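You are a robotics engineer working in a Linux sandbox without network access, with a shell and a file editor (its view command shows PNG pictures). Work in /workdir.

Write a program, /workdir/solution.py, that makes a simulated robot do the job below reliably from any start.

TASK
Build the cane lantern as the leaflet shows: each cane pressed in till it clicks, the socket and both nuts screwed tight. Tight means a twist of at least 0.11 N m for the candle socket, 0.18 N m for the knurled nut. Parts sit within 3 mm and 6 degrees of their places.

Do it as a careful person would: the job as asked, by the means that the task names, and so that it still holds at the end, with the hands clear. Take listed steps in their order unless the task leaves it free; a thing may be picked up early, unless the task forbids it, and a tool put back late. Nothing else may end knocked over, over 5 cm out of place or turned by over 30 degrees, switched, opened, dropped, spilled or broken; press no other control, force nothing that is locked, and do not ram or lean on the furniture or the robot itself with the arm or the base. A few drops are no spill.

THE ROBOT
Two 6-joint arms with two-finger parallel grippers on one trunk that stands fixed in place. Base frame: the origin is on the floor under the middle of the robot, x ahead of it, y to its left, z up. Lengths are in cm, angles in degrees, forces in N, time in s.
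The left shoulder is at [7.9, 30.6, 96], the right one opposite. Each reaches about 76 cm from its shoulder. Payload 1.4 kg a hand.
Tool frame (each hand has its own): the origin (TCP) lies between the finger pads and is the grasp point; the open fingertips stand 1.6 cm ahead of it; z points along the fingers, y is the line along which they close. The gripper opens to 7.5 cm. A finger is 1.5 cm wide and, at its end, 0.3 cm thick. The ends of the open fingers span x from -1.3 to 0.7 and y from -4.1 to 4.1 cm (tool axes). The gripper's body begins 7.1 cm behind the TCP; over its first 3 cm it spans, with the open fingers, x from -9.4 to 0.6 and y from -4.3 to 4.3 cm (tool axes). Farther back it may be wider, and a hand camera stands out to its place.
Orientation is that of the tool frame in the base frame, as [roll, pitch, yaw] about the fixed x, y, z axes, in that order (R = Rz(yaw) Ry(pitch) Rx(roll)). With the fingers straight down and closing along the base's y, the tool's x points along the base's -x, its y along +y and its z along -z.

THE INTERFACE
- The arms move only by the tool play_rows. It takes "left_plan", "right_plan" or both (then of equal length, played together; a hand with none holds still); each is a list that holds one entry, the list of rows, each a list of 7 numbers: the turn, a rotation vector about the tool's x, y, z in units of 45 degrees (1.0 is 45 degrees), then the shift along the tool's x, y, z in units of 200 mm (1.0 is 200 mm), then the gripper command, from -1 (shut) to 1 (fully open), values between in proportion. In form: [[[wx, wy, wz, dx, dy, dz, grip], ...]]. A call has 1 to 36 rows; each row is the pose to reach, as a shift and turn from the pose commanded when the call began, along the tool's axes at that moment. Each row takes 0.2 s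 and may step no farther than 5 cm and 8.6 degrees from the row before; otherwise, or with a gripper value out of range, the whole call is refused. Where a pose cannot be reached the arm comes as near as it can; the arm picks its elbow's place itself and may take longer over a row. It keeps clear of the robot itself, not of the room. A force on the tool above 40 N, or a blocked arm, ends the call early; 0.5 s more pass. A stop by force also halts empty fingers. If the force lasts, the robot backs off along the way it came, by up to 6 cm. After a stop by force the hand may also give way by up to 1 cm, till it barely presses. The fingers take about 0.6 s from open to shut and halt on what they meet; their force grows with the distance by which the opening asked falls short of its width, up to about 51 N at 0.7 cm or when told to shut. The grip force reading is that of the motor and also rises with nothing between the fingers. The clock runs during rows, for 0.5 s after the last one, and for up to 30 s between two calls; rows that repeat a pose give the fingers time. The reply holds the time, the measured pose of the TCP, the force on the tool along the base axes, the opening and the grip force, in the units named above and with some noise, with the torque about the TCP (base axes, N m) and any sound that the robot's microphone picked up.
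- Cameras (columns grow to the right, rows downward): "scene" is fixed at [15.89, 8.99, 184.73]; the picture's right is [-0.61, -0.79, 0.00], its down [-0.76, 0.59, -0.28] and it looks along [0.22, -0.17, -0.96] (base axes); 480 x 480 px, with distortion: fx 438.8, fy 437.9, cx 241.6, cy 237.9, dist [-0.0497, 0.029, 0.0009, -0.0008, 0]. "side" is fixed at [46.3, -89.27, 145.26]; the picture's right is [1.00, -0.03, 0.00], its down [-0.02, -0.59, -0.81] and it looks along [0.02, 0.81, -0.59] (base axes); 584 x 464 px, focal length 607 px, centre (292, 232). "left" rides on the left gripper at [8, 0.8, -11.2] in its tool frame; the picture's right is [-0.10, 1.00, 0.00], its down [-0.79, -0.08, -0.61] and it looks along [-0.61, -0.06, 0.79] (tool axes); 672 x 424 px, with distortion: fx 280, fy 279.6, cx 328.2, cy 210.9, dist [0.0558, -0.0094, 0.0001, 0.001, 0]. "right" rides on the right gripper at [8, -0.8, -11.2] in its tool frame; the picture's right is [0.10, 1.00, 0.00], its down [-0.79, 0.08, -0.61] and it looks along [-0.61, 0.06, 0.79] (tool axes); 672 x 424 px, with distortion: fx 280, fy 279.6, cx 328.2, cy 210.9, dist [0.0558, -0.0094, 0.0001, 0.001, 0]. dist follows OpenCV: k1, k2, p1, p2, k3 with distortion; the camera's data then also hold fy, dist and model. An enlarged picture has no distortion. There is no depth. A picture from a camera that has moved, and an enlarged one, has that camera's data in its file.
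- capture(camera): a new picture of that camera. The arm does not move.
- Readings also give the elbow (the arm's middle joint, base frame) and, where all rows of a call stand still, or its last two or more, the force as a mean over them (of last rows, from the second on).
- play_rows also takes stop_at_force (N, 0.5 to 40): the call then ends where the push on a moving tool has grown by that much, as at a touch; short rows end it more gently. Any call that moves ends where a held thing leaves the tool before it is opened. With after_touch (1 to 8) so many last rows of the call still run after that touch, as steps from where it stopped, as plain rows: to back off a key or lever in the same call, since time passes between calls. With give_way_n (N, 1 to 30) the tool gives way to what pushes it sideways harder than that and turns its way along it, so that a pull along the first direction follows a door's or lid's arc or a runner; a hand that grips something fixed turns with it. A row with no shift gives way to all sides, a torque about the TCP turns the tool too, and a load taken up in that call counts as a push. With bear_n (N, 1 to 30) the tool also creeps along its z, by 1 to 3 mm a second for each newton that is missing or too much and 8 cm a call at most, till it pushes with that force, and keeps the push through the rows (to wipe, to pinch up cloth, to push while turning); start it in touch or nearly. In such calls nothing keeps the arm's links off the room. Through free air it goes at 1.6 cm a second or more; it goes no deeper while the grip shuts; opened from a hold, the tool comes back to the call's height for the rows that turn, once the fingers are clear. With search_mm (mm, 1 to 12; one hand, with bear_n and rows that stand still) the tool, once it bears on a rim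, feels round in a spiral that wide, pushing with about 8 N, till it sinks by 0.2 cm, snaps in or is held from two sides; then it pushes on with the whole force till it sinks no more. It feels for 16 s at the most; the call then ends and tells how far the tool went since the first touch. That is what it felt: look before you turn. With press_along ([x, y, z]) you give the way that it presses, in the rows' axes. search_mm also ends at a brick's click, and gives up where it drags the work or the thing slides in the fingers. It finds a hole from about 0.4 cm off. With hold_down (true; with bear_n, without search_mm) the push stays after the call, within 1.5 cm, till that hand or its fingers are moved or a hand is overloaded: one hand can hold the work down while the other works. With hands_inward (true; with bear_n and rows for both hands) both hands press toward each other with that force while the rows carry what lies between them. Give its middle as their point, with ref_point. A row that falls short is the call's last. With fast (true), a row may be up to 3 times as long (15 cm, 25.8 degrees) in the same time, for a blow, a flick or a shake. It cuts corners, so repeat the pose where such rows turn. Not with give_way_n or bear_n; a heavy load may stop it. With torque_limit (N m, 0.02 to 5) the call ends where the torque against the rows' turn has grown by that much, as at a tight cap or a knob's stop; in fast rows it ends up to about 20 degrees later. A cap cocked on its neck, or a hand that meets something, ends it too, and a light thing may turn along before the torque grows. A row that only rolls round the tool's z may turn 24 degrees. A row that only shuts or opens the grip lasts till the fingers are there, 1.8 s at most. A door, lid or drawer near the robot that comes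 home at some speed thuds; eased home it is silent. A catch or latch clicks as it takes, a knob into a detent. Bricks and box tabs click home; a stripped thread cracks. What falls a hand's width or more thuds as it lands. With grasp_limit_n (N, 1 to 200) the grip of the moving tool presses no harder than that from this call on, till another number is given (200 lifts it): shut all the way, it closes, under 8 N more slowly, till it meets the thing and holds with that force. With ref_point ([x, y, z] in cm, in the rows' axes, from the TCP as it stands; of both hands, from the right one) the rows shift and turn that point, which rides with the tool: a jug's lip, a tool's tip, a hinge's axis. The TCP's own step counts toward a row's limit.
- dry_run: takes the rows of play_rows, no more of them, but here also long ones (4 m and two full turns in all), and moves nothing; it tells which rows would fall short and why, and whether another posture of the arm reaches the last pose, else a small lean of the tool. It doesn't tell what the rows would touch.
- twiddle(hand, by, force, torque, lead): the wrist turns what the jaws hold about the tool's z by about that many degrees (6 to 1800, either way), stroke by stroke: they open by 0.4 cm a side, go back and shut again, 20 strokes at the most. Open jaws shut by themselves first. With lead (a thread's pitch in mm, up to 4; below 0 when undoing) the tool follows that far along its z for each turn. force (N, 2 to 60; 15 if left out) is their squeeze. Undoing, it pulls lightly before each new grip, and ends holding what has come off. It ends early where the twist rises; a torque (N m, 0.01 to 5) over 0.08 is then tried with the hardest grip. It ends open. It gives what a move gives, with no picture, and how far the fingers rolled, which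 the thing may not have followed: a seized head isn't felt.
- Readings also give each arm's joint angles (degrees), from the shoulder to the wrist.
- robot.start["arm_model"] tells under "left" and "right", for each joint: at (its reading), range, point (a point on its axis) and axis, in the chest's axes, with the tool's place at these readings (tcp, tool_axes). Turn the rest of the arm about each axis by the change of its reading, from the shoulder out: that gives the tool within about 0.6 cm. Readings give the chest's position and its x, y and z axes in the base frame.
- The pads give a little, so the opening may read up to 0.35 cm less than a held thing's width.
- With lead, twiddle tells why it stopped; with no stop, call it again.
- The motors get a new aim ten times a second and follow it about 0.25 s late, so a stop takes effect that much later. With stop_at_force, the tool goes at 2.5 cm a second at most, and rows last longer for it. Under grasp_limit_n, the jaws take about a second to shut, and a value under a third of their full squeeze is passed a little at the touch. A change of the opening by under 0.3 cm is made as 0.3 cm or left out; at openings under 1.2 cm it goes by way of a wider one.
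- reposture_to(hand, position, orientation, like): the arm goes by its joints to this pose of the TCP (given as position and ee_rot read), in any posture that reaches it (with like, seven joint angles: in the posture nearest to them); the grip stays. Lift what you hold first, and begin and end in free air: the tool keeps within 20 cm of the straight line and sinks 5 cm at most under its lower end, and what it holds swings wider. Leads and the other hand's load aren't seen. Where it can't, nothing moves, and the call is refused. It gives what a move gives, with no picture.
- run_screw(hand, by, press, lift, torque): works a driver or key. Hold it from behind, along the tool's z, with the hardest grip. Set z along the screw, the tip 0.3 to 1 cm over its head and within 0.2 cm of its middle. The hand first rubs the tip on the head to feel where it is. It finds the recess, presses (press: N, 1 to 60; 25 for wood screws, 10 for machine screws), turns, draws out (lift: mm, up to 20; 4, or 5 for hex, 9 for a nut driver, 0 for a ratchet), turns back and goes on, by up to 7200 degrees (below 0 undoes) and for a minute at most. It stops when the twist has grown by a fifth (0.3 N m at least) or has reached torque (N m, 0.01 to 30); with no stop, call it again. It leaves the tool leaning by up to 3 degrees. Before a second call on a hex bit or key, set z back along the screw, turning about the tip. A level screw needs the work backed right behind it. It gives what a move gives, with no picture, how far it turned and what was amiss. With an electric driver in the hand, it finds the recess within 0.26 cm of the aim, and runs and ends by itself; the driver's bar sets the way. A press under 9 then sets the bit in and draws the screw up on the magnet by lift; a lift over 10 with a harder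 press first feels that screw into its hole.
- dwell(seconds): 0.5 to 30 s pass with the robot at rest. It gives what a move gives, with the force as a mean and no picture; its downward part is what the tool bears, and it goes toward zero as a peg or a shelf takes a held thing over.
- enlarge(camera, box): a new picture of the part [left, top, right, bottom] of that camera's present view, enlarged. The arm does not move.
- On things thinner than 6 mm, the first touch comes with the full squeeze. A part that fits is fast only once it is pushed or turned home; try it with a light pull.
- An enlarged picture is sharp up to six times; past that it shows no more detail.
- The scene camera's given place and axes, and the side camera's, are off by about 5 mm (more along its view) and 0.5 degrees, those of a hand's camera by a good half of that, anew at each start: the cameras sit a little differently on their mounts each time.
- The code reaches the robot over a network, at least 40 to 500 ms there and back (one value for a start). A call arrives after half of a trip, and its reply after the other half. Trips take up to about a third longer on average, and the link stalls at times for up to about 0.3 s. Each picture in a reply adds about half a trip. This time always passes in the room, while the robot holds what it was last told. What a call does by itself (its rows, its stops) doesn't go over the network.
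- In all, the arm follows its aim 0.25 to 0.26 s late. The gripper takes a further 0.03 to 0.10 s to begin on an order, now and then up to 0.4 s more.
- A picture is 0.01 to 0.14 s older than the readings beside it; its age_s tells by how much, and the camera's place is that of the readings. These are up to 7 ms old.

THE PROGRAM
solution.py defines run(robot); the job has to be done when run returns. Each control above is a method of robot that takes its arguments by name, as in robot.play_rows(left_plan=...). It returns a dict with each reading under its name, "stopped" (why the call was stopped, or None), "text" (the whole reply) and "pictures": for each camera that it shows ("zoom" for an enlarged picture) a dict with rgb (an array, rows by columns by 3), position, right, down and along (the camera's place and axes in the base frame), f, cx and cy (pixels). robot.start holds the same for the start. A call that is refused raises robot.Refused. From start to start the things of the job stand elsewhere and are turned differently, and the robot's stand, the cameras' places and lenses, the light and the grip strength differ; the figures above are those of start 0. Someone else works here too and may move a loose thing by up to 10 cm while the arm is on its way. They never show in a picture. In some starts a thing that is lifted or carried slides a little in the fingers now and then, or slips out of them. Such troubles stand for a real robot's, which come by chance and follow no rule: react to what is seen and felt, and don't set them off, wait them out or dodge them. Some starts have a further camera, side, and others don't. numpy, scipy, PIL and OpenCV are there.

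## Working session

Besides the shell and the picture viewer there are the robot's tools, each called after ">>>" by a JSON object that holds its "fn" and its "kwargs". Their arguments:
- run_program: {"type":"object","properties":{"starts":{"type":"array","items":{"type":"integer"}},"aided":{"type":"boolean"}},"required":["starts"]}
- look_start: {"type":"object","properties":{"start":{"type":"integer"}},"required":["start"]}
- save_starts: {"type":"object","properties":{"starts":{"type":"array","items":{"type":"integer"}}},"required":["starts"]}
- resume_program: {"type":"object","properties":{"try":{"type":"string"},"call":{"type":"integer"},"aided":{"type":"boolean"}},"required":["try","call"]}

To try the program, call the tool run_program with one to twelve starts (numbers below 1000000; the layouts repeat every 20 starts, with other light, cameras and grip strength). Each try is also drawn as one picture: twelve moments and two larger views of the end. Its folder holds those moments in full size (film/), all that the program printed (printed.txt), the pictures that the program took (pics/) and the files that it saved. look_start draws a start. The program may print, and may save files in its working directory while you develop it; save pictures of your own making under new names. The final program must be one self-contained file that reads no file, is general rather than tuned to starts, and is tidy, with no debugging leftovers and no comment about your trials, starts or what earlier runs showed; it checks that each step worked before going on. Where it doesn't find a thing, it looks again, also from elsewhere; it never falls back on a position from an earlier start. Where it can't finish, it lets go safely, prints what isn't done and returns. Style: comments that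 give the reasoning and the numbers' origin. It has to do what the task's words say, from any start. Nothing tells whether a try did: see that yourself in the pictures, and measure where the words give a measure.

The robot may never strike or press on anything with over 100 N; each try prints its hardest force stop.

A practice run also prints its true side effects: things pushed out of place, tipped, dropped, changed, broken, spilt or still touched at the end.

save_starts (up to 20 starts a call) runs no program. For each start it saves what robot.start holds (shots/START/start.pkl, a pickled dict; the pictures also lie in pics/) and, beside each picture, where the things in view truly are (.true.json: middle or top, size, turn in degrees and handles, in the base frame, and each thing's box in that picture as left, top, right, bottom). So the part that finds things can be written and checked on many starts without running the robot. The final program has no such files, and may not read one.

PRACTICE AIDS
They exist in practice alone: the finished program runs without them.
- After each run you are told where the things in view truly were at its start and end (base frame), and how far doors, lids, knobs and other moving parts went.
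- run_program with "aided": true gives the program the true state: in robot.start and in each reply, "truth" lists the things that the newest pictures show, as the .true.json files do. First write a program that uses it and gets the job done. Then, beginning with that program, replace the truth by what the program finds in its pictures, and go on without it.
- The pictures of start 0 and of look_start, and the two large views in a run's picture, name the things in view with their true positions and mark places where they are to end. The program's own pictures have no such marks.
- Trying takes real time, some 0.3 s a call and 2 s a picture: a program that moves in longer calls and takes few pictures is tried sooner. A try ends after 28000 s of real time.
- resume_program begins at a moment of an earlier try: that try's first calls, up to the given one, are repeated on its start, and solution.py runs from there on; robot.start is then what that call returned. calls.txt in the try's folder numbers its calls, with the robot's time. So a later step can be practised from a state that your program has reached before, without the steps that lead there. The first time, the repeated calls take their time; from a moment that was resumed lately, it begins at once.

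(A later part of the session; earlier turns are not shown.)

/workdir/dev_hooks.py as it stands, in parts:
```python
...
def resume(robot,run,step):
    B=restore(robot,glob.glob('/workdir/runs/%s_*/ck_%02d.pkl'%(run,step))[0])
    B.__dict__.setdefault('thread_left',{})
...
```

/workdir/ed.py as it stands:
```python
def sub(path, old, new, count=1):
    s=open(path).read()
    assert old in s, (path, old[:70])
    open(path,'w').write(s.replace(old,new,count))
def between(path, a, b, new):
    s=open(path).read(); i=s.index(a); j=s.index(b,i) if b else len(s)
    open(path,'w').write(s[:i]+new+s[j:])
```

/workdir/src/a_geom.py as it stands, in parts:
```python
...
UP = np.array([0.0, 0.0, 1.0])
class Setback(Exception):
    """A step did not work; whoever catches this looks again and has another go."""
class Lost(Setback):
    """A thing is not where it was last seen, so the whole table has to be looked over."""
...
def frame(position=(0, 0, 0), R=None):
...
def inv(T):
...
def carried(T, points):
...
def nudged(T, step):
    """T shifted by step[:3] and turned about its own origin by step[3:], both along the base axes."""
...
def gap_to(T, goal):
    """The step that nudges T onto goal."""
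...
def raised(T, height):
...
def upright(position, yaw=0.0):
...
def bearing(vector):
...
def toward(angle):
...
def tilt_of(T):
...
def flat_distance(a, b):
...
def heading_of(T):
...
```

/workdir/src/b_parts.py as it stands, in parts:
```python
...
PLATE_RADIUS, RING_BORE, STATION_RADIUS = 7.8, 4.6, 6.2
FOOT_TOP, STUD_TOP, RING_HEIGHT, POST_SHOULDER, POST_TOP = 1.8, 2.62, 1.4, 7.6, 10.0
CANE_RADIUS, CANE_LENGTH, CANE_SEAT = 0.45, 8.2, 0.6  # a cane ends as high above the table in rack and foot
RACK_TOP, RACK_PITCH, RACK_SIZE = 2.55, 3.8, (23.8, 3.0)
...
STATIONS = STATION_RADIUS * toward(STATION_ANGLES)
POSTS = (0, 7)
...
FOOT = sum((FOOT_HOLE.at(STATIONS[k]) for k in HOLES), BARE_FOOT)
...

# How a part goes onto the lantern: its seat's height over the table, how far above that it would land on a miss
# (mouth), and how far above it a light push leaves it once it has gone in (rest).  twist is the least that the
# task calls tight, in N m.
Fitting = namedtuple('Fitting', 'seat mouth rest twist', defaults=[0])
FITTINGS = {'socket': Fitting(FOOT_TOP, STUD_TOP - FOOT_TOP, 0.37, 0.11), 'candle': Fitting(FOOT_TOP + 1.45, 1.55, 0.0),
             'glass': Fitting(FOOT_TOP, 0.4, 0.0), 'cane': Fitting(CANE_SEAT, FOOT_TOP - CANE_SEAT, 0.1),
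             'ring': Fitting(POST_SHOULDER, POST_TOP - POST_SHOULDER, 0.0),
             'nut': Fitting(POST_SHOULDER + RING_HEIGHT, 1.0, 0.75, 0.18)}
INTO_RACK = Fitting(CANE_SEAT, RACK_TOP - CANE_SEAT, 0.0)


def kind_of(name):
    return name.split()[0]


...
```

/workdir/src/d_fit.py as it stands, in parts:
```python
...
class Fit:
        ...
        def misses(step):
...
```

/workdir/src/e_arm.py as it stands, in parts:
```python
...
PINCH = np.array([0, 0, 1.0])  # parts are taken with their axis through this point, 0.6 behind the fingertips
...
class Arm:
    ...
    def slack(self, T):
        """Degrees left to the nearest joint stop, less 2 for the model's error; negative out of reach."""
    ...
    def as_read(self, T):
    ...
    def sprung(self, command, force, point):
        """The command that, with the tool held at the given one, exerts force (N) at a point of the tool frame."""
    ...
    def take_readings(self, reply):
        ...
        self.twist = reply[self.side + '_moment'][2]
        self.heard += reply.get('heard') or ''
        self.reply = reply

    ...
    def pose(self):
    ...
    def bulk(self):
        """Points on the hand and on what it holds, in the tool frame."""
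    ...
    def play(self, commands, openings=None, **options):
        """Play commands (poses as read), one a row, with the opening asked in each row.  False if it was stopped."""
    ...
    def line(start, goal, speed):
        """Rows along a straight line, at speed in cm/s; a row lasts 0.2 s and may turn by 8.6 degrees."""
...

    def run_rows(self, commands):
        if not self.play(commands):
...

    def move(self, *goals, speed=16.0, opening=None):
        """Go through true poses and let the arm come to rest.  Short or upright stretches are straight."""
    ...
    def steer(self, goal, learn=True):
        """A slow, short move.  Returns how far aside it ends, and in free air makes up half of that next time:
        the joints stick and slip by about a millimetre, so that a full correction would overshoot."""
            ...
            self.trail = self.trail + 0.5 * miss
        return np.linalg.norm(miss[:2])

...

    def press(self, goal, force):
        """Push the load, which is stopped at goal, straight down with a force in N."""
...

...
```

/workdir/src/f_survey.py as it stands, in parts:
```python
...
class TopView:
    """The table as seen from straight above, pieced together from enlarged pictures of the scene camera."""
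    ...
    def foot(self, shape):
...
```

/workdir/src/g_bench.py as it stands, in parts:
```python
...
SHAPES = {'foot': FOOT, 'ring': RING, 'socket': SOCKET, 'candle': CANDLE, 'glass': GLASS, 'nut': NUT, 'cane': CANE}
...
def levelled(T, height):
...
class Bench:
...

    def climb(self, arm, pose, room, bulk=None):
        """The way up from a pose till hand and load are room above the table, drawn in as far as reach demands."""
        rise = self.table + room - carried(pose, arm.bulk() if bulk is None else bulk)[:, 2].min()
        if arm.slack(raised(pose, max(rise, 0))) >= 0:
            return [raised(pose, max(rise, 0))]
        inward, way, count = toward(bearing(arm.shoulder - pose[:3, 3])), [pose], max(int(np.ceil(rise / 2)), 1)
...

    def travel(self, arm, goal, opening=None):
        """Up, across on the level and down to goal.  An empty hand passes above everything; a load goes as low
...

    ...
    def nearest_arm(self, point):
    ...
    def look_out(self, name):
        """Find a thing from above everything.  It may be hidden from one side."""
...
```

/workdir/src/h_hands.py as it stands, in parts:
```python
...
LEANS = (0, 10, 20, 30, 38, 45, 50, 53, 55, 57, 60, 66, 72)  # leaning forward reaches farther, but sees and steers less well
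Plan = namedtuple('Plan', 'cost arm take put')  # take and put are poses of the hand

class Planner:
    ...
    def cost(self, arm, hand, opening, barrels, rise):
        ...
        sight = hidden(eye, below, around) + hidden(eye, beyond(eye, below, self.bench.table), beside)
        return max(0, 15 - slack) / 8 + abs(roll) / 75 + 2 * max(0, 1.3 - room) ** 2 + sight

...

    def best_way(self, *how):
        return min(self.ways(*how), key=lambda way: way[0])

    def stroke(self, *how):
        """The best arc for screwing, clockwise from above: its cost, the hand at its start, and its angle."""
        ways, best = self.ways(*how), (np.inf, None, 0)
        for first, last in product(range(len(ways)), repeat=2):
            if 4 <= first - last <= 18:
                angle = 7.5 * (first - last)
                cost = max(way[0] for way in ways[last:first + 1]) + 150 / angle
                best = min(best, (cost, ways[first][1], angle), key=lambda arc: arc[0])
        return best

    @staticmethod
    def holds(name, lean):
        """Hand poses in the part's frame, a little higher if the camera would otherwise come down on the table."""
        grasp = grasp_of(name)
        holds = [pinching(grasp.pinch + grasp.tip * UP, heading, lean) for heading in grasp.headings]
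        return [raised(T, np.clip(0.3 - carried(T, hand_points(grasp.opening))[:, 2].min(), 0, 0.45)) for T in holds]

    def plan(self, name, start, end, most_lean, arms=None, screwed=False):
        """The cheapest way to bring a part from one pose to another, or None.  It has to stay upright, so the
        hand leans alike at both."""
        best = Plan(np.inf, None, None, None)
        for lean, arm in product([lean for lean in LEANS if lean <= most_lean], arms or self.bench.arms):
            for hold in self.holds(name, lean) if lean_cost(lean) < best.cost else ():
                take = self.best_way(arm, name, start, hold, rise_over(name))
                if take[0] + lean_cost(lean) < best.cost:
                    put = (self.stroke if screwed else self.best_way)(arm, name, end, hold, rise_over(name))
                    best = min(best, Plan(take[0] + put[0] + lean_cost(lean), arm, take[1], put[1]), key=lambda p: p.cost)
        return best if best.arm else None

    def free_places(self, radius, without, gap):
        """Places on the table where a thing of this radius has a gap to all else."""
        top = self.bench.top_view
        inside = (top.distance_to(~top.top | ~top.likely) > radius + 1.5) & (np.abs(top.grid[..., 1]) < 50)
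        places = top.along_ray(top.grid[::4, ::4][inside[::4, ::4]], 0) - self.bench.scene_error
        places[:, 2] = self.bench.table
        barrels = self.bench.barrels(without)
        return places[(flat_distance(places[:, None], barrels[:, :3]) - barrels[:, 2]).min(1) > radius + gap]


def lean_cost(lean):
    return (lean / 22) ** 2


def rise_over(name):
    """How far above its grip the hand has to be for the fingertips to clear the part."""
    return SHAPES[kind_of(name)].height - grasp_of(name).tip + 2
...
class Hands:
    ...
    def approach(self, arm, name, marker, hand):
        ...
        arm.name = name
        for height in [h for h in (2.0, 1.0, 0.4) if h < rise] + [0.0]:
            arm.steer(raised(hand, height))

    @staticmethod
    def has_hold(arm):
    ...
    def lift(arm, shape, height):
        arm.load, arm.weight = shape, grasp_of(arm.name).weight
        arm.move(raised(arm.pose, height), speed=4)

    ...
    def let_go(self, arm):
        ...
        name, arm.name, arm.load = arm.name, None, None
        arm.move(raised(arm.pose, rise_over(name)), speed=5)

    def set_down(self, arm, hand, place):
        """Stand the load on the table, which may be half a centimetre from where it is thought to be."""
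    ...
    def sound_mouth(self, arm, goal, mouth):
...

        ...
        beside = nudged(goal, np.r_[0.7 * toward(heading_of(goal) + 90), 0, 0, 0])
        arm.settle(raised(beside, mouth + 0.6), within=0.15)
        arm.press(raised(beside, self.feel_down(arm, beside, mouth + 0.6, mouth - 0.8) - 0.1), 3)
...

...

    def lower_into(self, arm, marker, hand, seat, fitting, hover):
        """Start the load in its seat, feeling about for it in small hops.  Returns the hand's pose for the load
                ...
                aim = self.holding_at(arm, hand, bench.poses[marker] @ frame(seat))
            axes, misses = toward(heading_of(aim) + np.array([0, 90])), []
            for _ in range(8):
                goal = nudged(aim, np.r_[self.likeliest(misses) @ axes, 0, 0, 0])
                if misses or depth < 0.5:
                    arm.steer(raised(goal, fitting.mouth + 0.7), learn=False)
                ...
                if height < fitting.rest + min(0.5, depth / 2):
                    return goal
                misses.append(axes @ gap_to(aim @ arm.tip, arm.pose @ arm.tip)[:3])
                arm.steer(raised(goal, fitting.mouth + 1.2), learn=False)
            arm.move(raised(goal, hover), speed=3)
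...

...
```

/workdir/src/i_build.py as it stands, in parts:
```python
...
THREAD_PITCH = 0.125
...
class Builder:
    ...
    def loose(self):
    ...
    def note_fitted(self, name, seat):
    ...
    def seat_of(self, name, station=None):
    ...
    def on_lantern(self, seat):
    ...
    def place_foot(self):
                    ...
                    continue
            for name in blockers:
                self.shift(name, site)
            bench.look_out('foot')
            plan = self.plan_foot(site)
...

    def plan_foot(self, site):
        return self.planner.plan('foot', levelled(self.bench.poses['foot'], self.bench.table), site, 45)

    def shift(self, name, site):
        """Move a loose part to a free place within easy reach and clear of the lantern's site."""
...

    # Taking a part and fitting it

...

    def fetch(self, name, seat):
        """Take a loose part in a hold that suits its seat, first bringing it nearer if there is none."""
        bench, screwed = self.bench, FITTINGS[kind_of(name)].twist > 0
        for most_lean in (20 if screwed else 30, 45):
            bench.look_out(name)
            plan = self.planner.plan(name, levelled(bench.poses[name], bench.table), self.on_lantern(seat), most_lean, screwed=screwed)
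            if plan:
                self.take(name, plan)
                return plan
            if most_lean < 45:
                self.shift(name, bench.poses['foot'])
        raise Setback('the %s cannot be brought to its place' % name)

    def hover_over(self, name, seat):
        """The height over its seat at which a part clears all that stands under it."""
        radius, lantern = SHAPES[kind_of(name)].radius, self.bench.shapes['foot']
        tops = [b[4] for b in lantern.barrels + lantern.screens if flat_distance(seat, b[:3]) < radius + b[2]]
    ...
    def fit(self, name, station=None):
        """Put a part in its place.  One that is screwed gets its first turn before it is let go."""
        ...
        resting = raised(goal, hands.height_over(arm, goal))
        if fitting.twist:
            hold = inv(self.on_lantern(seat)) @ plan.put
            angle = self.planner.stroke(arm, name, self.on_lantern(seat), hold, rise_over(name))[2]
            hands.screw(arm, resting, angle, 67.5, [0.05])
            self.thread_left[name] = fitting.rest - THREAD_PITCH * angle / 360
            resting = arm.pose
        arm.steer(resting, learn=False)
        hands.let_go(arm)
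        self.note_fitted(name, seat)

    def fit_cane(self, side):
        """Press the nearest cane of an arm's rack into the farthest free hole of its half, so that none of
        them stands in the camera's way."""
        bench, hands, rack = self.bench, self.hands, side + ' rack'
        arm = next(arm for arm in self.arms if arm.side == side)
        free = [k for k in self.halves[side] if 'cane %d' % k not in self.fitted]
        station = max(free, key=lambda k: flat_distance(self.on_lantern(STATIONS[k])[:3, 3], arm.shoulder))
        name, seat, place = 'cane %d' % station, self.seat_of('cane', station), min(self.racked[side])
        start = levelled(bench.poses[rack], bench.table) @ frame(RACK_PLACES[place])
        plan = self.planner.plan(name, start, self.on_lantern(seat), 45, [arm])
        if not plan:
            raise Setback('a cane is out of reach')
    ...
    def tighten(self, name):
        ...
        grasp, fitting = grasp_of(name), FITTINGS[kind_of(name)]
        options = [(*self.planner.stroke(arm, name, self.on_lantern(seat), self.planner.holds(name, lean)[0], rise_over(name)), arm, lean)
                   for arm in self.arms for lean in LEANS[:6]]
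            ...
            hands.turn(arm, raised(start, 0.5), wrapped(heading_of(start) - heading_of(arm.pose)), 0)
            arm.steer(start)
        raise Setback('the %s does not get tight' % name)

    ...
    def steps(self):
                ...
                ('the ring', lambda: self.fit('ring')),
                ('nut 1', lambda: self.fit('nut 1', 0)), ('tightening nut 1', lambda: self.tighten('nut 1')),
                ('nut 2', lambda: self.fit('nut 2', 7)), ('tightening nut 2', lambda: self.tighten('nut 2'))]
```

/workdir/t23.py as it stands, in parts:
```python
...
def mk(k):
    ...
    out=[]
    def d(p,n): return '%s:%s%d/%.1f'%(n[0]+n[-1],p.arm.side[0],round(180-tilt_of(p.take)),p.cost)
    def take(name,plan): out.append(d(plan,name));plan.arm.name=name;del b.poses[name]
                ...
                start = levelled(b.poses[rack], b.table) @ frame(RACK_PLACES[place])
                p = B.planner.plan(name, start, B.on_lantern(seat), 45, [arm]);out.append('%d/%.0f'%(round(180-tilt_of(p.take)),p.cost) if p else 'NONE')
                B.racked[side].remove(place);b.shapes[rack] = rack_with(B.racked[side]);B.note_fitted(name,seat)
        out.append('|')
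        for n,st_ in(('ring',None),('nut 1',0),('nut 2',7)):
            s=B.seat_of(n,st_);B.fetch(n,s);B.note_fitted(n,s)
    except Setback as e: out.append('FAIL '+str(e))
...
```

```bash
cd /workdir; cp -r src tmp/src_032; cat > tmp/e1.py <<'E'
import sys;sys.path.insert(0,'/workdir')
from ed import *
H='src/h_hands.py';I='src/i_build.py';G='src/g_bench.py';A='src/e_arm.py';P='src/b_parts.py'
sub(H,"Plan = namedtuple('Plan', 'cost arm take put')  # take and put are poses of the hand",
 "Plan = namedtuple('Plan', 'cost arm take put angle')  # take and put are poses of the hand; angle is a stroke from put")
sub(H,"return max(0, 15 - slack) / 8 +","return (max(0, 18 - slack) / 9) ** 2 +")
between(H,"    def best_way(self","    @staticmethod\n    def holds",'''    def best_way(self, *how):
        return *min(self.ways(*how), key=lambda way: way[0]), 0

    def stroke(self, worth, *how):
        """The best arc for screwing, clockwise from above: its cost, the hand at its start, and its angle.  An
        arc of `worth` degrees costs 1 for being no longer."""
        ways, best = self.ways(*how), (np.inf, None, 0)
        for first, last in product(range(len(ways)), repeat=2):
            if 5 <= first - last <= 18:
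                angle = 7.5 * (first - last)
                cost = max(way[0] for way in ways[last:first + 1]) + worth / angle
                best = min(best, (cost, ways[first][1], angle), key=lambda arc: arc[0])
        return best

''')
between(H,"    def plan(self","    def free_places",'''    def plan(self, name, start, end, most_lean=45, arms=None, worth=0):
        """The cheapest way to bring a part from one pose to another, or None.  It has to stay upright, so the
        hand leans alike at both.  With no start, only the end counts; with worth, a stroke follows there."""
        best, rise = Plan(np.inf, None, None, None, 0), rise_over(name)
        for lean, arm in product([lean for lean in LEANS if lean <= most_lean], arms or self.bench.arms):
            for hold in self.holds(name, lean) if lean_cost(lean) < best.cost else ():
                take = (0, None) if start is None else self.best_way(arm, name, start, hold, rise)
                if take[0] + lean_cost(lean) < best.cost:
                    put = self.stroke(worth, arm, name, end, hold, rise) if worth else self.best_way(arm, name, end, hold, rise)
                    best = min(best, Plan(take[0] + put[0] + lean_cost(lean), arm, take[1], *put[1:]), key=lambda p: p.cost)
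        return best if best.arm else None

''')
sub(H,'''        for height in [h for h in (2.0, 1.0, 0.4) if h < rise] + [0.0]:
            arm.steer(raised(hand, height))
''','''        for height in [h for h in (2.0, 1.0, 0.4) if h < rise]:
            arm.steer(raised(hand, height))
        arm.settle(hand, 0.2, 0.25)
''')
sub(H,'''        arm.move(raised(arm.pose, rise_over(name)), speed=5)
''','''        arm.move(*arm.way_up(arm.pose, rise_over(name)), speed=5)
''')
sub(H,"        arm.move(raised(arm.pose, height), speed=4)","        arm.move(*arm.way_up(arm.pose, height), speed=4)")
sub(H,"within=0.15","0.15")
between(H,"    @staticmethod\n    def likeliest","    def lower_into",'''    @staticmethod
    def likeliest(fitting, misses):
        """Where a seat is most likely to lie (ahead, aside) from where the pictures put it, given the landings
        that missed it.  Pictures err most along the line of sight, and a thread takes only within a millimetre."""
        offsets = np.array(list(product(np.arange(-0.5, 0.7, 0.02), np.arange(-0.36, 0.37, 0.02))))
        odds = np.exp(-0.5 * np.sum(((offsets - [fitting.ahead, 0]) / [0.13, 0.09]) ** 2, 1))
        for miss in misses:
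            odds *= 1 - 0.85 * np.exp(-(flat_distance(offsets, miss) / 0.09) ** 2)
        return offsets[np.argmax(odds)]

''')
sub(H,'''            axes, misses = toward(heading_of(aim) + np.array([0, 90])), []
            for _ in range(8):
                goal = nudged(aim, np.r_[self.likeliest(misses) @ axes, 0, 0, 0])
''','''            axes, misses, drift = toward(heading_of(aim) + np.array([0, 90])), [], np.zeros(2)
            for _ in range(10):
                offset = self.likeliest(fitting, misses)
                goal = nudged(aim, np.r_[(offset - drift) @ axes, 0, 0, 0])
''')
sub(H,'''                    return goal
                misses.append(axes @ gap_to(aim @ arm.tip, arm.pose @ arm.tip)[:3])
''','''                    return nudged(aim, np.r_[offset @ axes, 0, 0, 0])
                misses.append(axes @ gap_to(aim @ arm.tip, arm.pose @ arm.tip)[:3])
                drift += 0.4 * (misses[-1] - offset)  # the last push tends to carry the load the same way each time
''')
between(H,"    @staticmethod\n    def turn",None,'''    @staticmethod
    def turn(arm, hand, first, last, press=0.0, **options):
        """Swing the hand clockwise, from first to last degrees past this pose, about the upright axis between its
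        pads, and press down along it.  Returns whether the pads have kept to that axis; they stray by up to 0.45."""
        axis = frame(carried(hand, PINCH + [0, arm.middle, 0]))
        angles = np.linspace(first, last, int(np.ceil(abs(last - first) / 7.6)) + 1)
        rows = [arm.sprung(arm.as_read(axis @ upright(0, -angle) @ inv(axis) @ hand), -press * UP, PINCH) for angle in angles]
        played = arm.play(arm.line(arm.command, rows[0], 4) + rows[1:] + rows[-1:], **options)
        return (played or arm.met_twist) and flat_distance(carried(arm.pose, PINCH), axis[:3, 3]) < 0.65

    def screw(self, arm, hand, angle, piece, idle):
        """One stroke, in pieces so that the lantern is not swung far once the part is down.  True if it is down.

        idle collects the twists read in free turns: they are the wrist's own friction.
        """
        for first in np.arange(0, angle, piece):
            if not self.turn(arm, hand, first, min(first + piece, angle), press=7, torque_limit=0.15):
                break
            if arm.met_twist or arm.twist > np.median(idle) + 0.1:
                return True
            idle.append(arm.twist)
        return False

    def pull_tight(self, arm, hand, twist):
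        """Inch on till the twist read has reached the one given.  Returns the most that it reached.

        The foot alone would turn along at about 0.16 N m; pressed down with 12 N it holds three times that.
        """
        most = 0.0
        for first in np.arange(0, 37.5, 1.25):
            if most > twist or not self.turn(arm, hand, first, first + 1.25, press=12):
                break
            most = max(most, arm.twist)
        return most
''')
# arm
sub(A,"        self.heard += reply.get","        self.met_twist = 'torque' in (reply.get('stopped') or '')\n        self.heard += reply.get")
sub(A,'''        """A slow, short move.  Returns how far aside it ends, and in free air makes up half of that next time:''',
'''        """A slow, short move.  Returns how far off it ends, and in free air makes up half of that next time:''')
between(A,"        return np.linalg.norm(miss[:2])","    def press",'''        return miss[:3]

    def settle(self, goal, aside=0.08, height=np.inf):
        """Steer to a goal again and again till the tool is that close to it."""
        for _ in range(5):
            miss = self.steer(goal)
            if np.linalg.norm(miss[:2]) < aside and abs(miss[2]) < height:
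                break

''')
sub(A,"    def run_rows(self",'''    def way_up(self, pose, rise):
        """Poses that lead up from this one, drawn in as far as reach demands."""
        if self.slack(raised(pose, rise)) >= 0:
            return [raised(pose, rise)]
        inward, way, count = toward(bearing(self.shoulder - pose[:3, 3])), [pose], max(int(np.ceil(rise / 2)), 1)
        for _ in range(count):
            above = raised(way[-1], rise / count)
            drawn_in = (frame(above[:3, 3] + by * inward, above[:3, :3]) for by in np.arange(0, 6, 0.25))
            way.append(next((T for T in drawn_in if self.slack(T) >= 0), above))
        return way[1:]

    def run_rows(self''')
between(G,"    def climb(self","    def travel",'''    def climb(self, arm, pose, room, bulk=None):
        """The way up from a pose till hand and load are room above the table."""
        return arm.way_up(pose, max(self.table + room - carried(pose, arm.bulk() if bulk is None else bulk)[:, 2].min(), 0))

''')
between(P,"# How a part goes onto the lantern","def kind_of",'''# How a part goes onto the lantern: its seat's height over the table, how far above that it would land on a miss
# (mouth), and how far above it a light push leaves it once it has gone in (rest).  The slanting view of a hand's
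# camera puts the seat a little too near, by ahead.  twist is the least that the task calls tight, in N m.
Fitting = namedtuple('Fitting', 'seat mouth rest ahead twist', defaults=[0.1, 0])
FITTINGS = {'socket': Fitting(FOOT_TOP, STUD_TOP - FOOT_TOP, 0.37, 0.17, 0.11),
            'candle': Fitting(FOOT_TOP + 1.45, 1.55, 0.0), 'glass': Fitting(FOOT_TOP, 0.4, 0.0),
            'cane': Fitting(CANE_SEAT, FOOT_TOP - CANE_SEAT, 0.1),
            'ring': Fitting(POST_SHOULDER, POST_TOP - POST_SHOULDER, 0.0, 0.04),
            'nut': Fitting(POST_SHOULDER + RING_HEIGHT, 1.0, 0.75, 0.04, 0.18)}
INTO_RACK = Fitting(CANE_SEAT, RACK_TOP - CANE_SEAT, 0.0)


''')
# builder
sub(I,"self.bench.table), site, 45)","self.bench.table), site)")
between(I,"    def shift(self","    # Taking a part",'''    def shift(self, name, site, taker=None):
        """Move a loose part to a free place clear of the lantern's site, and handy for the arm that is to take it."""
        self.bench.look_out(name)
        seen = levelled(self.bench.poses[name], self.bench.table)
        inward = toward(bearing(self.bench.nearest_arm(seen[:3, 3]).shoulder - seen[:3, 3]))
        for nearer in (0, 0.6, 1.2):  # at full stretch, a thing may prove that much nearer than it looks from afar
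            start = self.bench.poses[name] = frame(seen[:3, 3] + nearer * inward, seen[:3, :3])
            for place in self.parking_places(name, start, site, taker):
                plan = self.planner.plan(name, start, place, LEANS[-1])
                if plan:
                    self.take(name, plan)
                    return self.hands.set_down(plan.arm, plan.put, place)
        raise Setback('the %s cannot be got at' % name)

    def parking_places(self, name, start, site, taker):
        radius = SHAPES[kind_of(name)].radius
        places = self.planner.free_places(radius, [name], 3)
        places = places[flat_distance(places, site[:3, 3]) > PLATE_RADIUS + radius + 4]
        barrels = np.vstack([self.bench.barrels([name]), [*site[:2, 3], PLATE_RADIUS, 0, 0]])
        gap = (flat_distance(places[:, None], barrels[:, :3]) - barrels[:, 2]).min(1) - radius
        mover = self.bench.nearest_arm(start[:3, 3])
        far = flat_distance(start[:3, 3], mover.shoulder)
        handy = max(40, far - 24)  # a hand that leans far forward cannot come close
        cost = (np.abs(flat_distance(places, mover.shoulder) - handy) - 5).clip(0) / 3 + (7 - gap).clip(0) / 2
        cost += flat_distance(places, start[:3, 3]) / 20
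        passed_on = cost + (flat_distance(places, (taker or mover).shoulder) - 43).clip(0) / 2
        return [frame(place, start[:3, :3]) for each in (passed_on, cost) for place in places[np.argsort(each)[:24:2]]]

''')
between(I,"    def fetch(self","    def hover_over",'''    def fetch(self, name, seat):
        """Take a loose part in a hold that suits its seat.  If that is much more awkward than the seat itself
        demands, the part is first moved to a better place, by the other arm if need be."""
        bench, screwed = self.bench, FITTINGS[kind_of(name)].twist > 0
        for patience in (1.3 if screwed else 2.2, 2.5, np.inf):
            bench.look_out(name)
            plan, ideal = (self.planner.plan(name, start, self.on_lantern(seat), worth=60 * screwed)
                           for start in (levelled(bench.poses[name], bench.table), None))
            if plan and plan.cost < ideal.cost + patience:
                self.take(name, plan)
                return plan
            if ideal and patience < np.inf:
                self.shift(name, bench.poses['foot'], ideal.arm)
        raise Setback('the %s cannot be brought to its place' % name)

''')
between(I,"        if fitting.twist:\n","    def fit_cane",'''        if fitting.twist:
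            hands.screw(arm, resting, plan.angle, 67.5, [0.05])
            self.thread_left[name] = fitting.rest - THREAD_PITCH * plan.angle / 360
            resting = arm.pose
        arm.steer(resting, learn=False)
        self.leave(arm, seat)

    def leave(self, arm, seat):
        if not self.hands.has_hold(arm):
            raise Lost(arm.name)
        self.note_fitted(arm.name, seat)
        self.hands.let_go(arm)

    def fit_nut(self, name):
        """Nuts and posts are paired from right to left, so that neither nut has to cross over."""
        taken = [seat[0] for part, seat in self.fitted.items() if kind_of(part) == 'nut']
        posts = sorted((k for k in POSTS if STATIONS[k, 0] not in taken), key=lambda k: self.on_lantern(STATIONS[k])[1, 3])
        nuts = sorted((part for part in self.loose() if kind_of(part) == 'nut'), key=lambda part: self.bench.poses[part][1, 3])
        self.fit(name, posts[nuts.index(name)])

''')
sub(I,"self.on_lantern(seat), 45, [arm])","self.on_lantern(seat), arms=[arm])")
sub(I,'''        hands.let_go(arm)
        self.note_fitted(name, seat)

    def share''','''        self.leave(arm, seat)

    def share''')
between(I,"        options = [(*self.planner.stroke","        hold = inv(",'''        plan = self.planner.plan(name, None, self.on_lantern(seat), worth=150)
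        if not plan:
            raise Setback('the %s is out of reach' % name)
        arm, angle = plan.arm, plan.angle
        hand = raised(plan.put, 0.2)  # pressing sinks the fingertips that much, and rubbing on the ring would pass for twist
''')
sub(I,"            arm.steer(start)\n","            arm.settle(start, 0.2, 0.25)\n")
sub(I,"self.fit('nut 1', 0)","self.fit_nut('nut 1')");sub(I,"self.fit('nut 2', 7)","self.fit_nut('nut 2')")
E
python3 tmp/e1.py && python3 - <<'E'
import sys;sys.path.insert(0,'/workdir')
from ed import *
sub('t23.py',"B.on_lantern(seat), 45, [arm])","B.on_lantern(seat), arms=[arm])")
sub('t23.py',"return '%s:%s%d/%.1f'%(n[0]+n[-1],p.arm.side[0],round(180-tilt_of(p.take)),p.cost)","return '%s:%s%d/%.1f'%(n[0]+n[-1],p.arm.side[0],round(180-tilt_of(p.take)),p.cost)+('a%d'%p.angle if p.angle else '')")
sub('t23.py',"        for n,st_ in(('ring',None),('nut 1',0),('nut 2',7)):\n            s=B.seat_of(n,st_);B.fetch(n,s);B.note_fitted(n,s)",
"""        def fit(n,st_=None):
            s=B.seat_of(n,st_);B.fetch(n,s);B.note_fitted(n,s)
            if 'nut' in n: p=B.planner.plan(n,None,B.on_lantern(s),worth=150);out.append('T%s%d/%d'%(p.arm.side[0],round(180-tilt_of(p.put)),p.angle))
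        B.fit=fit;fit('ring');B.fit_nut('nut 1');B.fit_nut('nut 2')""")
E
python3 t23.py 0 1 2 3 4 5 6 7 8 9 > tmp/p_a.txt 2>&1 & python3 t23.py 10 11 12 13 14 15 16 17 18 19 > tmp/p_b.txt 2>&1; wait; cat tmp/p_a.txt tmp/p_b.txt | sed -E 's/\|[^|]*\|([^|]*)$/|\1/'; grep -c NONE tmp/p_?.txt
```

```text
0 rg:l20/1.0 ->(59,9,0) ft:r10/0.5 ->(40,4,105) | st:r20/2.6a97 ce:r10/0.2 gs:r10/0.5 | rg:l0/2.9 n1:l45/4.4 ->(48,33,0) n1:l10/1.6a75 Tl10/135 n2:l30/1.9 ->(48,33,0) n2:l0/1.7a97 Tl0/135 33s
1 ft:l10/1.3 ->(40,-4,75) | st:l20/2.6a97 ce:r10/0.3 gs:r45/4.5 ->(47,-41,0) gs:r0/0.1 | rg:l0/1.9 n1:l38/3.9 ->(33,8,0) n1:r10/1.6a75 Tr10/135 n2:l45/5.1 ->(33,7,0) n2:r0/1.7a97 Tr0/135 34s
2 ft:l20/1.8 ->(39,-7,60) | st:r0/2.5a52 ce:r10/0.3 gs:r60/8.9 ->(47,-42,0) gs:r0/0.0 | rg:l0/2.1 n1:r0/1.7a97 Tr0/105 n2:l10/1.7a120 Tr10/120 29s
3 rg:l10/0.7 ->(55,9,0) ft:r20/1.8 ->(35,8,0) | st:r0/2.3a45 ce:l0/0.6 gs:r10/0.3 | rg:l0/2.2 n1:l0/1.7a127 Tl0/127 n2:l0/1.5a97 Tl0/112 24s
4 ft:l10/0.4 ->(36,-4,0) | st:r0/2.3a52 ce:l0/0.2 gs:r20/0.9 | rg:l10/1.7 n1:l20/2.5a112 Tr0/105 n2:l30/4.3 ->(29,7,0) n2:r0/1.8a135 Tr0/135 26s
5 gs:r0/0.0 ->(47,-41,0) ft:l20/1.4 ->(39,-8,30) | st:l10/2.1a45 ce:r20/0.9 gs:r0/0.1 | rg:l0/2.1 n1:l20/2.5a67 Tr0/135 n2:r38/3.5 ->(47,-20,0) n2:r0/1.3a82 Tr0/105 29s
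6 ft:r20/2.2 ->(39,13,135) | st:l0/2.6a52 ce:r20/0.8 gs:r20/0.9 | rg:l10/2.5 n1:l30/2.0 ->(47,38,0) n1:l0/1.6a82 Tl0/112 n2:l0/1.4 ->(33,-2,0) n2:l0/1.3a90 Tl0/127 33s
7 st:l0/0.0 ->(38,17,0) ft:r38/3.7 ->(40,3,90) | st:l0/2.1a52 ce:r10/0.3 gs:r10/0.2 | rg:l0/1.3 n1:l30/1.9 ->(48,26,0) n1:l0/1.6a135 Tl0/135 n2:l0/0.1 ->(39,19,0) n2:l10/1.6a112 Tr0/135 28s
8 ft:r0/0.7 ->(40,-9,45) | st:r0/2.7a52 ce:r0/0.2 gs:r30/1.9 | rg:l0/2.3 n1:l20/2.6a120 Tr10/135 n2:r0/1.4a90 Tr0/105 24s
9 ft:r10/0.7 ->(41,-4,75) | st:r10/2.5a52 ce:r0/0.3 gs:l38/3.4 ->(36,-20,0) gs:r0/0.1 | rg:l0/2.0 n1:l10/1.9a135 Tr10/135 n2:r30/1.9 ->(47,-19,0) n2:r0/1.6a97 Tr0/135 29s
10 rg:l20/1.0 ->(63,34,0) ft:r0/0.5 ->(35,8,0) | st:r0/2.4a45 ce:r38/3.0 ->(48,-29,0) ce:r10/0.2 gs:l38/3.6 ->(30,-7,0) gs:l0/0.1 | rg:l0/2.6 n1:r20/2.4a60 Tl0/112 n2:l0/1.7a127 Tl0/127 30s
11 n1:l0/0.0 ->(39,43,0) ft:r20/0.9 ->(41,4,105) | st:r10/2.2a52 ce:l50/5.6 ->(34,-10,0) ce:r10/0.3 gs:r10/0.6 | rg:l0/2.1 n1:l0/1.6a97 Tl0/135 n2:l38/3.1 ->(47,19,0) n2:l10/1.6a90 Tl10/135 31s
12 ft:r10/1.0 ->(36,-7,0) | st:r0/2.3a52 ce:r10/0.3 gs:r0/0.1 | rg:l10/1.9 n1:l0/1.7a135 Tr0/135 n2:l0/1.6 ->(28,7,0) n2:r0/1.5a97 Tr0/112 26s
13 | st:l0/2.5a52 ce:r10/1.7 gs:r20/0.9 | rg:l0/1.7 n1:l0/1.3a90 Tl0/120 n2:l10/2.5a120 Tl0/135 26s
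14 ft:r20/1.6 ->(45,-9,45) | st:r0/2.6a52 ce:r0/0.3 gs:r60/8.4 ->(48,-26,0) gs:r0/0.1 | rg:l10/2.7 n1:r38/3.0 ->(48,-25,0) n1:r0/1.4a82 Tr0/112 n2:l10/0.5 ->(38,5,0) n2:r10/1.6a75 Tr10/90 35s
15 ft:r0/1.2 ->(38,-5,0) | st:r10/2.4a52 ce:l30/2.0 gs:r38/3.0 ->(47,-18,0) gs:r0/0.1 | rg:l10/1.8 n1:l20/2.5a52 Tr0/120 n2:l53/7.6 ->(48,23,0) n2:l0/1.6a135 Tl0/135 31s
16 ft:r10/0.9 ->(44,-9,45) | st:r0/2.6a52 ce:r10/0.2 gs:r10/0.2 | rg:r0/2.6 n1:r38/3.0 ->(48,-25,0) n1:r0/1.4a82 Tr0/112 n2:l55/11.3 ->(38,4,0) n2:r10/1.5a90 Tr10/112 34s
17 ft:r10/0.5 ->(42,3,105) | st:r10/2.1a52 ce:l53/6.5 ->(33,-15,0) ce:r10/0.4 gs:r10/0.4 | rg:l0/2.0 n1:r38/3.1 ->(34,16,0) n1:l10/2.0a75 Tr10/135 n2:l0/2.2a97 Tl0/135 32s
18 ft:l10/0.4 ->(44,-3,90) | st:r0/2.1a52 ce:r20/0.9 gs:l50/6.0 ->(40,49,0) gs:l10/0.3 | rg:l0/2.1 n1:l53/9.6 ->(38,-16,0) n1:r10/2.2a90 Tl10/135 n2:l20/0.9 ->(38,11,0) n2:r10/2.0a135 Tr0/135 41s
19 ft:l0/0.3 ->(36,-4,0) | st:r20/2.6a112 ce:r0/1.8 gs:l0/0.7 | rg:l10/1.7 n1:l10/2.0a112 Tr0/135 n2:l30/5.1 ->(22,-11,0) n2:l38/9.2 ->(22,4,0) n2:r0/4.8a105 Tr0/105 26s
tmp/p_a.txt:0
tmp/p_b.txt:0
```

```bash
cd /workdir; cat > tmp/e2.py <<'E'
import sys;sys.path.insert(0,'/workdir')
from ed import *
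H='src/h_hands.py';I='src/i_build.py';G='src/g_bench.py';A='src/e_arm.py';P='src/b_parts.py'
between(I,"            for place in self.parking_places","    def parking_places",'''            ideal, options = self.planner.plan(name, None, start, LEANS[-1]), []
            for place in self.parking_places(name, start, site, taker) if ideal else ():
                plan = self.planner.plan(name, start, place, LEANS[-1])
                options += [(plan, place)] if plan else []
                if plan and plan.cost < ideal.cost + 1.5:
                    break
            if options:
                plan, place = min(options, key=lambda option: option[0].cost)
                self.take(name, plan)
                return self.hands.set_down(plan.arm, plan.put, place)
        raise Setback('the %s cannot be got at' % name)

''')
sub(I,"        cost += flat_distance(places, start[:3, 3]) / 20\n","        cost += flat_distance(places, start[:3, 3]) / 20 + (31 - flat_distance(places, np.zeros(3))).clip(0)\n")
between(I,"        bench, screwed = self.bench,","        raise Setback('the %s cannot be brought",'''        bench, planner, worth = self.bench, self.planner, 100 if FITTINGS[kind_of(name)].twist else 0
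        for patience in (1.3 if worth else 2.2, 2.5, np.inf):
            bench.look_out(name)
            start, end = levelled(bench.poses[name], bench.table), self.on_lantern(seat)
            ideals = [ideal for arm in self.arms if (ideal := planner.plan(name, None, end, arms=[arm], worth=worth))]
            if not ideals:
                break
            ideal = min(ideals, key=lambda plan: plan.cost + (plan.arm is not bench.nearest_arm(start[:3, 3])))
            plan = planner.plan(name, start, end, worth=worth)
            if plan and plan.cost < ideal.cost + patience:
                self.take(name, plan)
                return plan
            if patience < np.inf:
                self.shift(name, bench.poses['foot'], ideal.arm)
''')
E
python3 tmp/e2.py; python3 --version; python3 t23.py 0 1 2 3 4 5 6 7 8 9 > tmp/p_a.txt 2>&1 & python3 t23.py 10 11 12 13 14 15 16 17 18 19 > tmp/p_b.txt 2>&1; wait; cat tmp/p_a.txt tmp/p_b.txt | sed -E 's/\|[^|]*\|([^|]*)$/|\1/'; grep -c NONE tmp/p_?.txt
```

```text
Python 3.13.15
0 rg:l20/1.0 ->(59,9,0) ft:r10/0.5 ->(40,4,105) | st:r20/3.0a97 ce:r10/0.2 gs:r10/0.5 | rg:l0/2.9 n1:l45/4.4 ->(48,33,0) n1:l10/2.0a135 Tl10/135 n2:l30/1.9 ->(48,33,0) n2:l0/2.1a97 Tl0/135 42s
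1 ft:l10/1.3 ->(40,-4,75) | st:l20/3.0a97 ce:r10/0.3 gs:r45/4.5 ->(47,-41,0) gs:r0/0.1 | rg:l0/1.9 n1:l38/3.1 ->(48,23,0) n1:l10/2.1a135 Tr10/135 n2:l45/4.6 ->(45,13,0) n2:l20/2.9a75 Tr0/135 41s
2 ft:l20/1.8 ->(39,-7,60) | st:r0/3.3a52 ce:r10/0.3 gs:r60/8.9 ->(47,-42,0) gs:r0/0.0 | rg:l0/2.1 n1:r0/2.1a105 Tr0/105 n2:l10/2.1a120 Tr10/120 34s
3 rg:l10/0.7 ->(55,9,0) ft:r20/1.8 ->(35,8,0) | st:r0/3.2a45 ce:l0/0.6 gs:r10/0.3 | rg:l0/2.2 n1:l0/2.1a127 Tl0/127 n2:l0/1.9a112 Tl0/112 27s
4 ft:l10/0.4 ->(36,-4,0) | st:r0/3.1a52 ce:l0/0.2 gs:r20/0.9 | rg:l10/1.7 n1:l20/2.8a112 Tr0/105 n2:l30/2.9 ->(48,33,0) n2:l0/2.0a135 Tr0/135 28s
5 gs:r0/0.0 ->(47,-41,0) ft:l20/1.4 ->(39,-8,30) | st:l10/3.0a52 ce:r20/0.9 gs:r0/0.1 | rg:l0/2.1 n1:l20/3.0a127 Tr0/135 n2:r38/3.5 ->(47,-20,0) n2:r0/1.8a82 Tr0/105 31s
6 ft:r20/2.2 ->(39,13,135) | st:r20/3.3a120 ce:r20/0.8 gs:r20/0.9 | rg:l10/2.5 n1:l30/2.0 ->(47,38,0) n1:l0/2.0a112 Tl0/112 n2:l0/1.4 ->(33,-2,0) n2:l0/1.7a112 Tl0/127 35s
7 st:l0/0.0 ->(38,17,0) ft:r38/3.7 ->(40,3,90) | st:l0/2.9a52 ce:r10/0.3 gs:r10/0.2 | rg:l0/1.3 n1:l30/1.9 ->(48,26,0) n1:l0/1.9a135 Tl0/135 n2:l0/0.1 ->(39,19,0) n2:l10/1.9a112 Tr0/135 31s
8 ft:r0/0.7 ->(40,-9,45) | st:r0/3.4a52 ce:r0/0.2 gs:r30/1.9 | rg:l0/2.3 n1:l20/2.9a120 Tr10/135 n2:r0/1.9a90 Tr0/105 25s
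9 ft:r10/0.7 ->(41,-4,75) | st:r20/3.2a97 ce:r0/0.3 gs:l38/3.3 ->(45,38,0) gs:l10/0.5 | rg:l0/2.0 n1:l10/2.1a135 Tr10/135 n2:r30/1.9 ->(47,-19,0) n2:r0/2.0a97 Tr0/135 35s
10 rg:l20/1.0 ->(63,34,0) ft:r0/0.5 ->(35,8,0) | st:r0/3.2a45 ce:r38/3.0 ->(48,-29,0) ce:r10/0.2 gs:l38/3.6 ->(30,-7,0) gs:l0/0.1 | rg:l0/2.6 n1:l20/2.8a127 Tl0/112 n2:l0/2.1a127 Tl0/127 37s
11 n1:l0/0.0 ->(39,43,0) ft:r20/0.9 ->(41,4,105) | st:r10/2.9a52 ce:l50/5.4 ->(47,42,0) ce:l0/0.3 gs:r10/0.6 | rg:l0/2.1 n1:l0/2.0a97 Tl0/135 n2:l38/3.1 ->(47,19,0) n2:l10/1.9a135 Tl10/135 37s
12 ft:r10/1.0 ->(36,-7,0) | st:r20/3.0a112 ce:r10/0.3 gs:r0/0.1 | rg:l10/1.9 n1:l0/2.0a135 Tr0/135 n2:l0/0.6 ->(30,7,0) n2:r0/1.8a112 Tr0/112 27s
13 | st:l0/3.2a52 ce:r10/1.7 gs:r20/0.9 | rg:l0/1.7 n1:l0/1.7a120 Tl0/120 n2:l10/2.8a120 Tl0/135 28s
14 ft:r20/1.6 ->(45,-9,45) | st:r20/3.3a135 ce:r0/0.3 gs:r60/8.4 ->(48,-26,0) gs:r0/0.1 | rg:l10/2.7 n1:r38/3.0 ->(48,-25,0) n1:r0/1.9a112 Tr0/112 n2:l10/0.5 ->(38,5,0) n2:r10/2.1a90 Tr10/90 45s
15 ft:r0/1.2 ->(38,-5,0) | st:r20/3.0a112 ce:l30/2.0 gs:r38/3.0 ->(47,-18,0) gs:r0/0.1 | rg:l10/1.8 n1:l20/2.9a105 Tr0/120 n2:l53/7.6 ->(48,23,0) n2:l0/1.9a135 Tl0/135 34s
16 ft:r10/0.9 ->(44,-9,45) | st:r20/3.3a135 ce:r10/0.2 gs:r10/0.2 | rg:r0/2.6 n1:r38/3.0 ->(48,-25,0) n1:r0/1.9a105 Tr0/112 n2:l55/10.6 ->(51,12,0) n2:l30/4.1a112 Tr10/112 116s
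17 ft:r10/0.5 ->(42,3,105) | st:r10/2.9a52 ce:l53/6.6 ->(46,43,0) ce:l10/0.4 gs:r10/0.4 | rg:l0/2.0 n1:r38/3.1 ->(46,-15,0) n1:r10/2.1a135 Tr10/135 n2:l0/2.6a97 Tl0/135 34s
18 ft:l10/0.4 ->(44,-3,90) | st:r0/2.9a52 ce:r20/0.9 gs:l50/6.0 ->(40,49,0) gs:l10/0.3 | rg:l0/2.1 n1:l53/9.4 ->(56,22,0) n1:l10/2.3a135 Tl10/135 n2:l20/0.9 ->(38,11,0) n2:r10/2.3a135 Tr0/135 87s
19 ft:l0/0.3 ->(36,-4,0) | st:r20/3.0a112 ce:r0/1.8 gs:l0/0.7 | rg:l10/1.7 n1:l10/2.3a120 Tr0/135 n2:l30/1.9 ->(48,33,0) n2:l10/2.1a90 Tr0/105 28s
tmp/p_a.txt:0
tmp/p_b.txt:0
```

```bash
cd /workdir; cat > tmp/e3.py <<'E'
import sys;sys.path.insert(0,'/workdir')
from ed import *
I='src/i_build.py'
sub(I,"for patience in (1.3 if worth else 2.2, 2.5, np.inf):","for patience in (1.3, 1.7, np.inf) if worth else (2.2, 2.6, np.inf):")
sub(I,'''and handy for the arm that is to take it."""''','''and handy for the arm that is to take it.
        False if there is no way."""''')
sub(I,'''                return self.hands.set_down(plan.arm, plan.put, place)
        raise Setback('the %s cannot be got at' % name)''','''                self.hands.set_down(plan.arm, plan.put, place)
                return True
        return False''')
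sub(I,'''            for name in blockers:
                self.shift(name, site)
''','''            if not all(self.shift(name, site) for name in blockers):
                continue
''')
E
python3 tmp/e3.py; cd runs/032_start35; grep -nE "capture|enlarge" calls.txt | tail -42 | head -14; ls pics | sort -n | tail -24; cat pics/1420_zoom.json | head -c 600
```

```text
1405:1405 2199.6 s enlarge
1409:1409 2208.3 s enlarge
1419:1419 2222.6 s capture
1420:1420 2222.7 s enlarge
1421:1421 2222.8 s enlarge
1422:1422 2222.8 s enlarge
1423:1423 2222.9 s enlarge
1424:1424 2223.0 s enlarge
1425:1425 2223.1 s enlarge
1426:1426 2223.2 s enlarge
1427:1427 2223.2 s enlarge
1428:1428 2223.3 s capture
1429:1429 2223.6 s capture
1430:1430 2223.7 s enlarge
1516_zoom.json
1516_zoom.png
1517_scene.json
1517_scene.png
1518_scene.json
1518_scene.png
1519_zoom.json
1519_zoom.png
1520_zoom.json
1520_zoom.png
1521_zoom.json
1521_zoom.png
1522_zoom.json
1522_zoom.png
1523_zoom.json
1523_zoom.png
1524_zoom.json
1524_zoom.png
1525_zoom.json
1525_zoom.png
1526_zoom.json
1526_zoom.png
1527_scene.json
1527_scene.pngcat: pics/1420_zoom.json: No such file or directory
```

```bash
cd /workdir; cat runs/032_start35/pics/1519_zoom.json | tr -d ' \n' | head -c 500; echo; ls runs/032_start35/pics | sort -n | grep -E "scene.png" | tr '\n' ' '; cat >> lib.py <<'E'
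def loadpic(base):
    p=json.load(open(base+'.json'));p['rgb']=cv2.imread(base+'.png')[...,::-1].copy();return p
def scene_set(run,n):
    d='/workdir/runs/%s/pics/'%run
    return [View(loadpic(d+'%03d_scene'%n))]+[View(loadpic(d+'%03d_zoom'%k)) for k in range(n+1,n+9)]
E
cat > t39.py <<'E'
from lib import *
V=scene_set('032_start35',1518);S=[np.array([7.9,y,96]) for y in(-30.6,30.6)]
top=TopView(V,74,S)
rgb=np.zeros(top.grid.shape,np.uint8)
for v in V:
    px=v.project(top.grid);m=v.shows(px,2);rgb[m]=sampled(v.rgb,px)[m]
im=np.hstack([rgb[::-1,::-1,::-1],np.dstack([top.timber*255,top.top*80,top.brass*255]).astype(np.uint8)[::-1,::-1]])
cv2.imwrite('tmp/a.png',im)
print(top.foot(FOOT))
E
python3 t39.py
```

```text
{"position":[30.18,-26.27,185.23],"right":[0.8877,-0.4604,0.0],"down":[-0.4457,-0.8593,-0.251],"along":[0.1156,0.2228,-0.968],"f":1095.7,"cx":64.0,"cy":-194.6,"age_s":0.042}
000_scene.png 004_scene.png 1488_scene.png 1497_scene.png 1498_scene.png 1507_scene.png 1508_scene.png 1517_scene.png 1518_scene.png 1527_scene.png None
```

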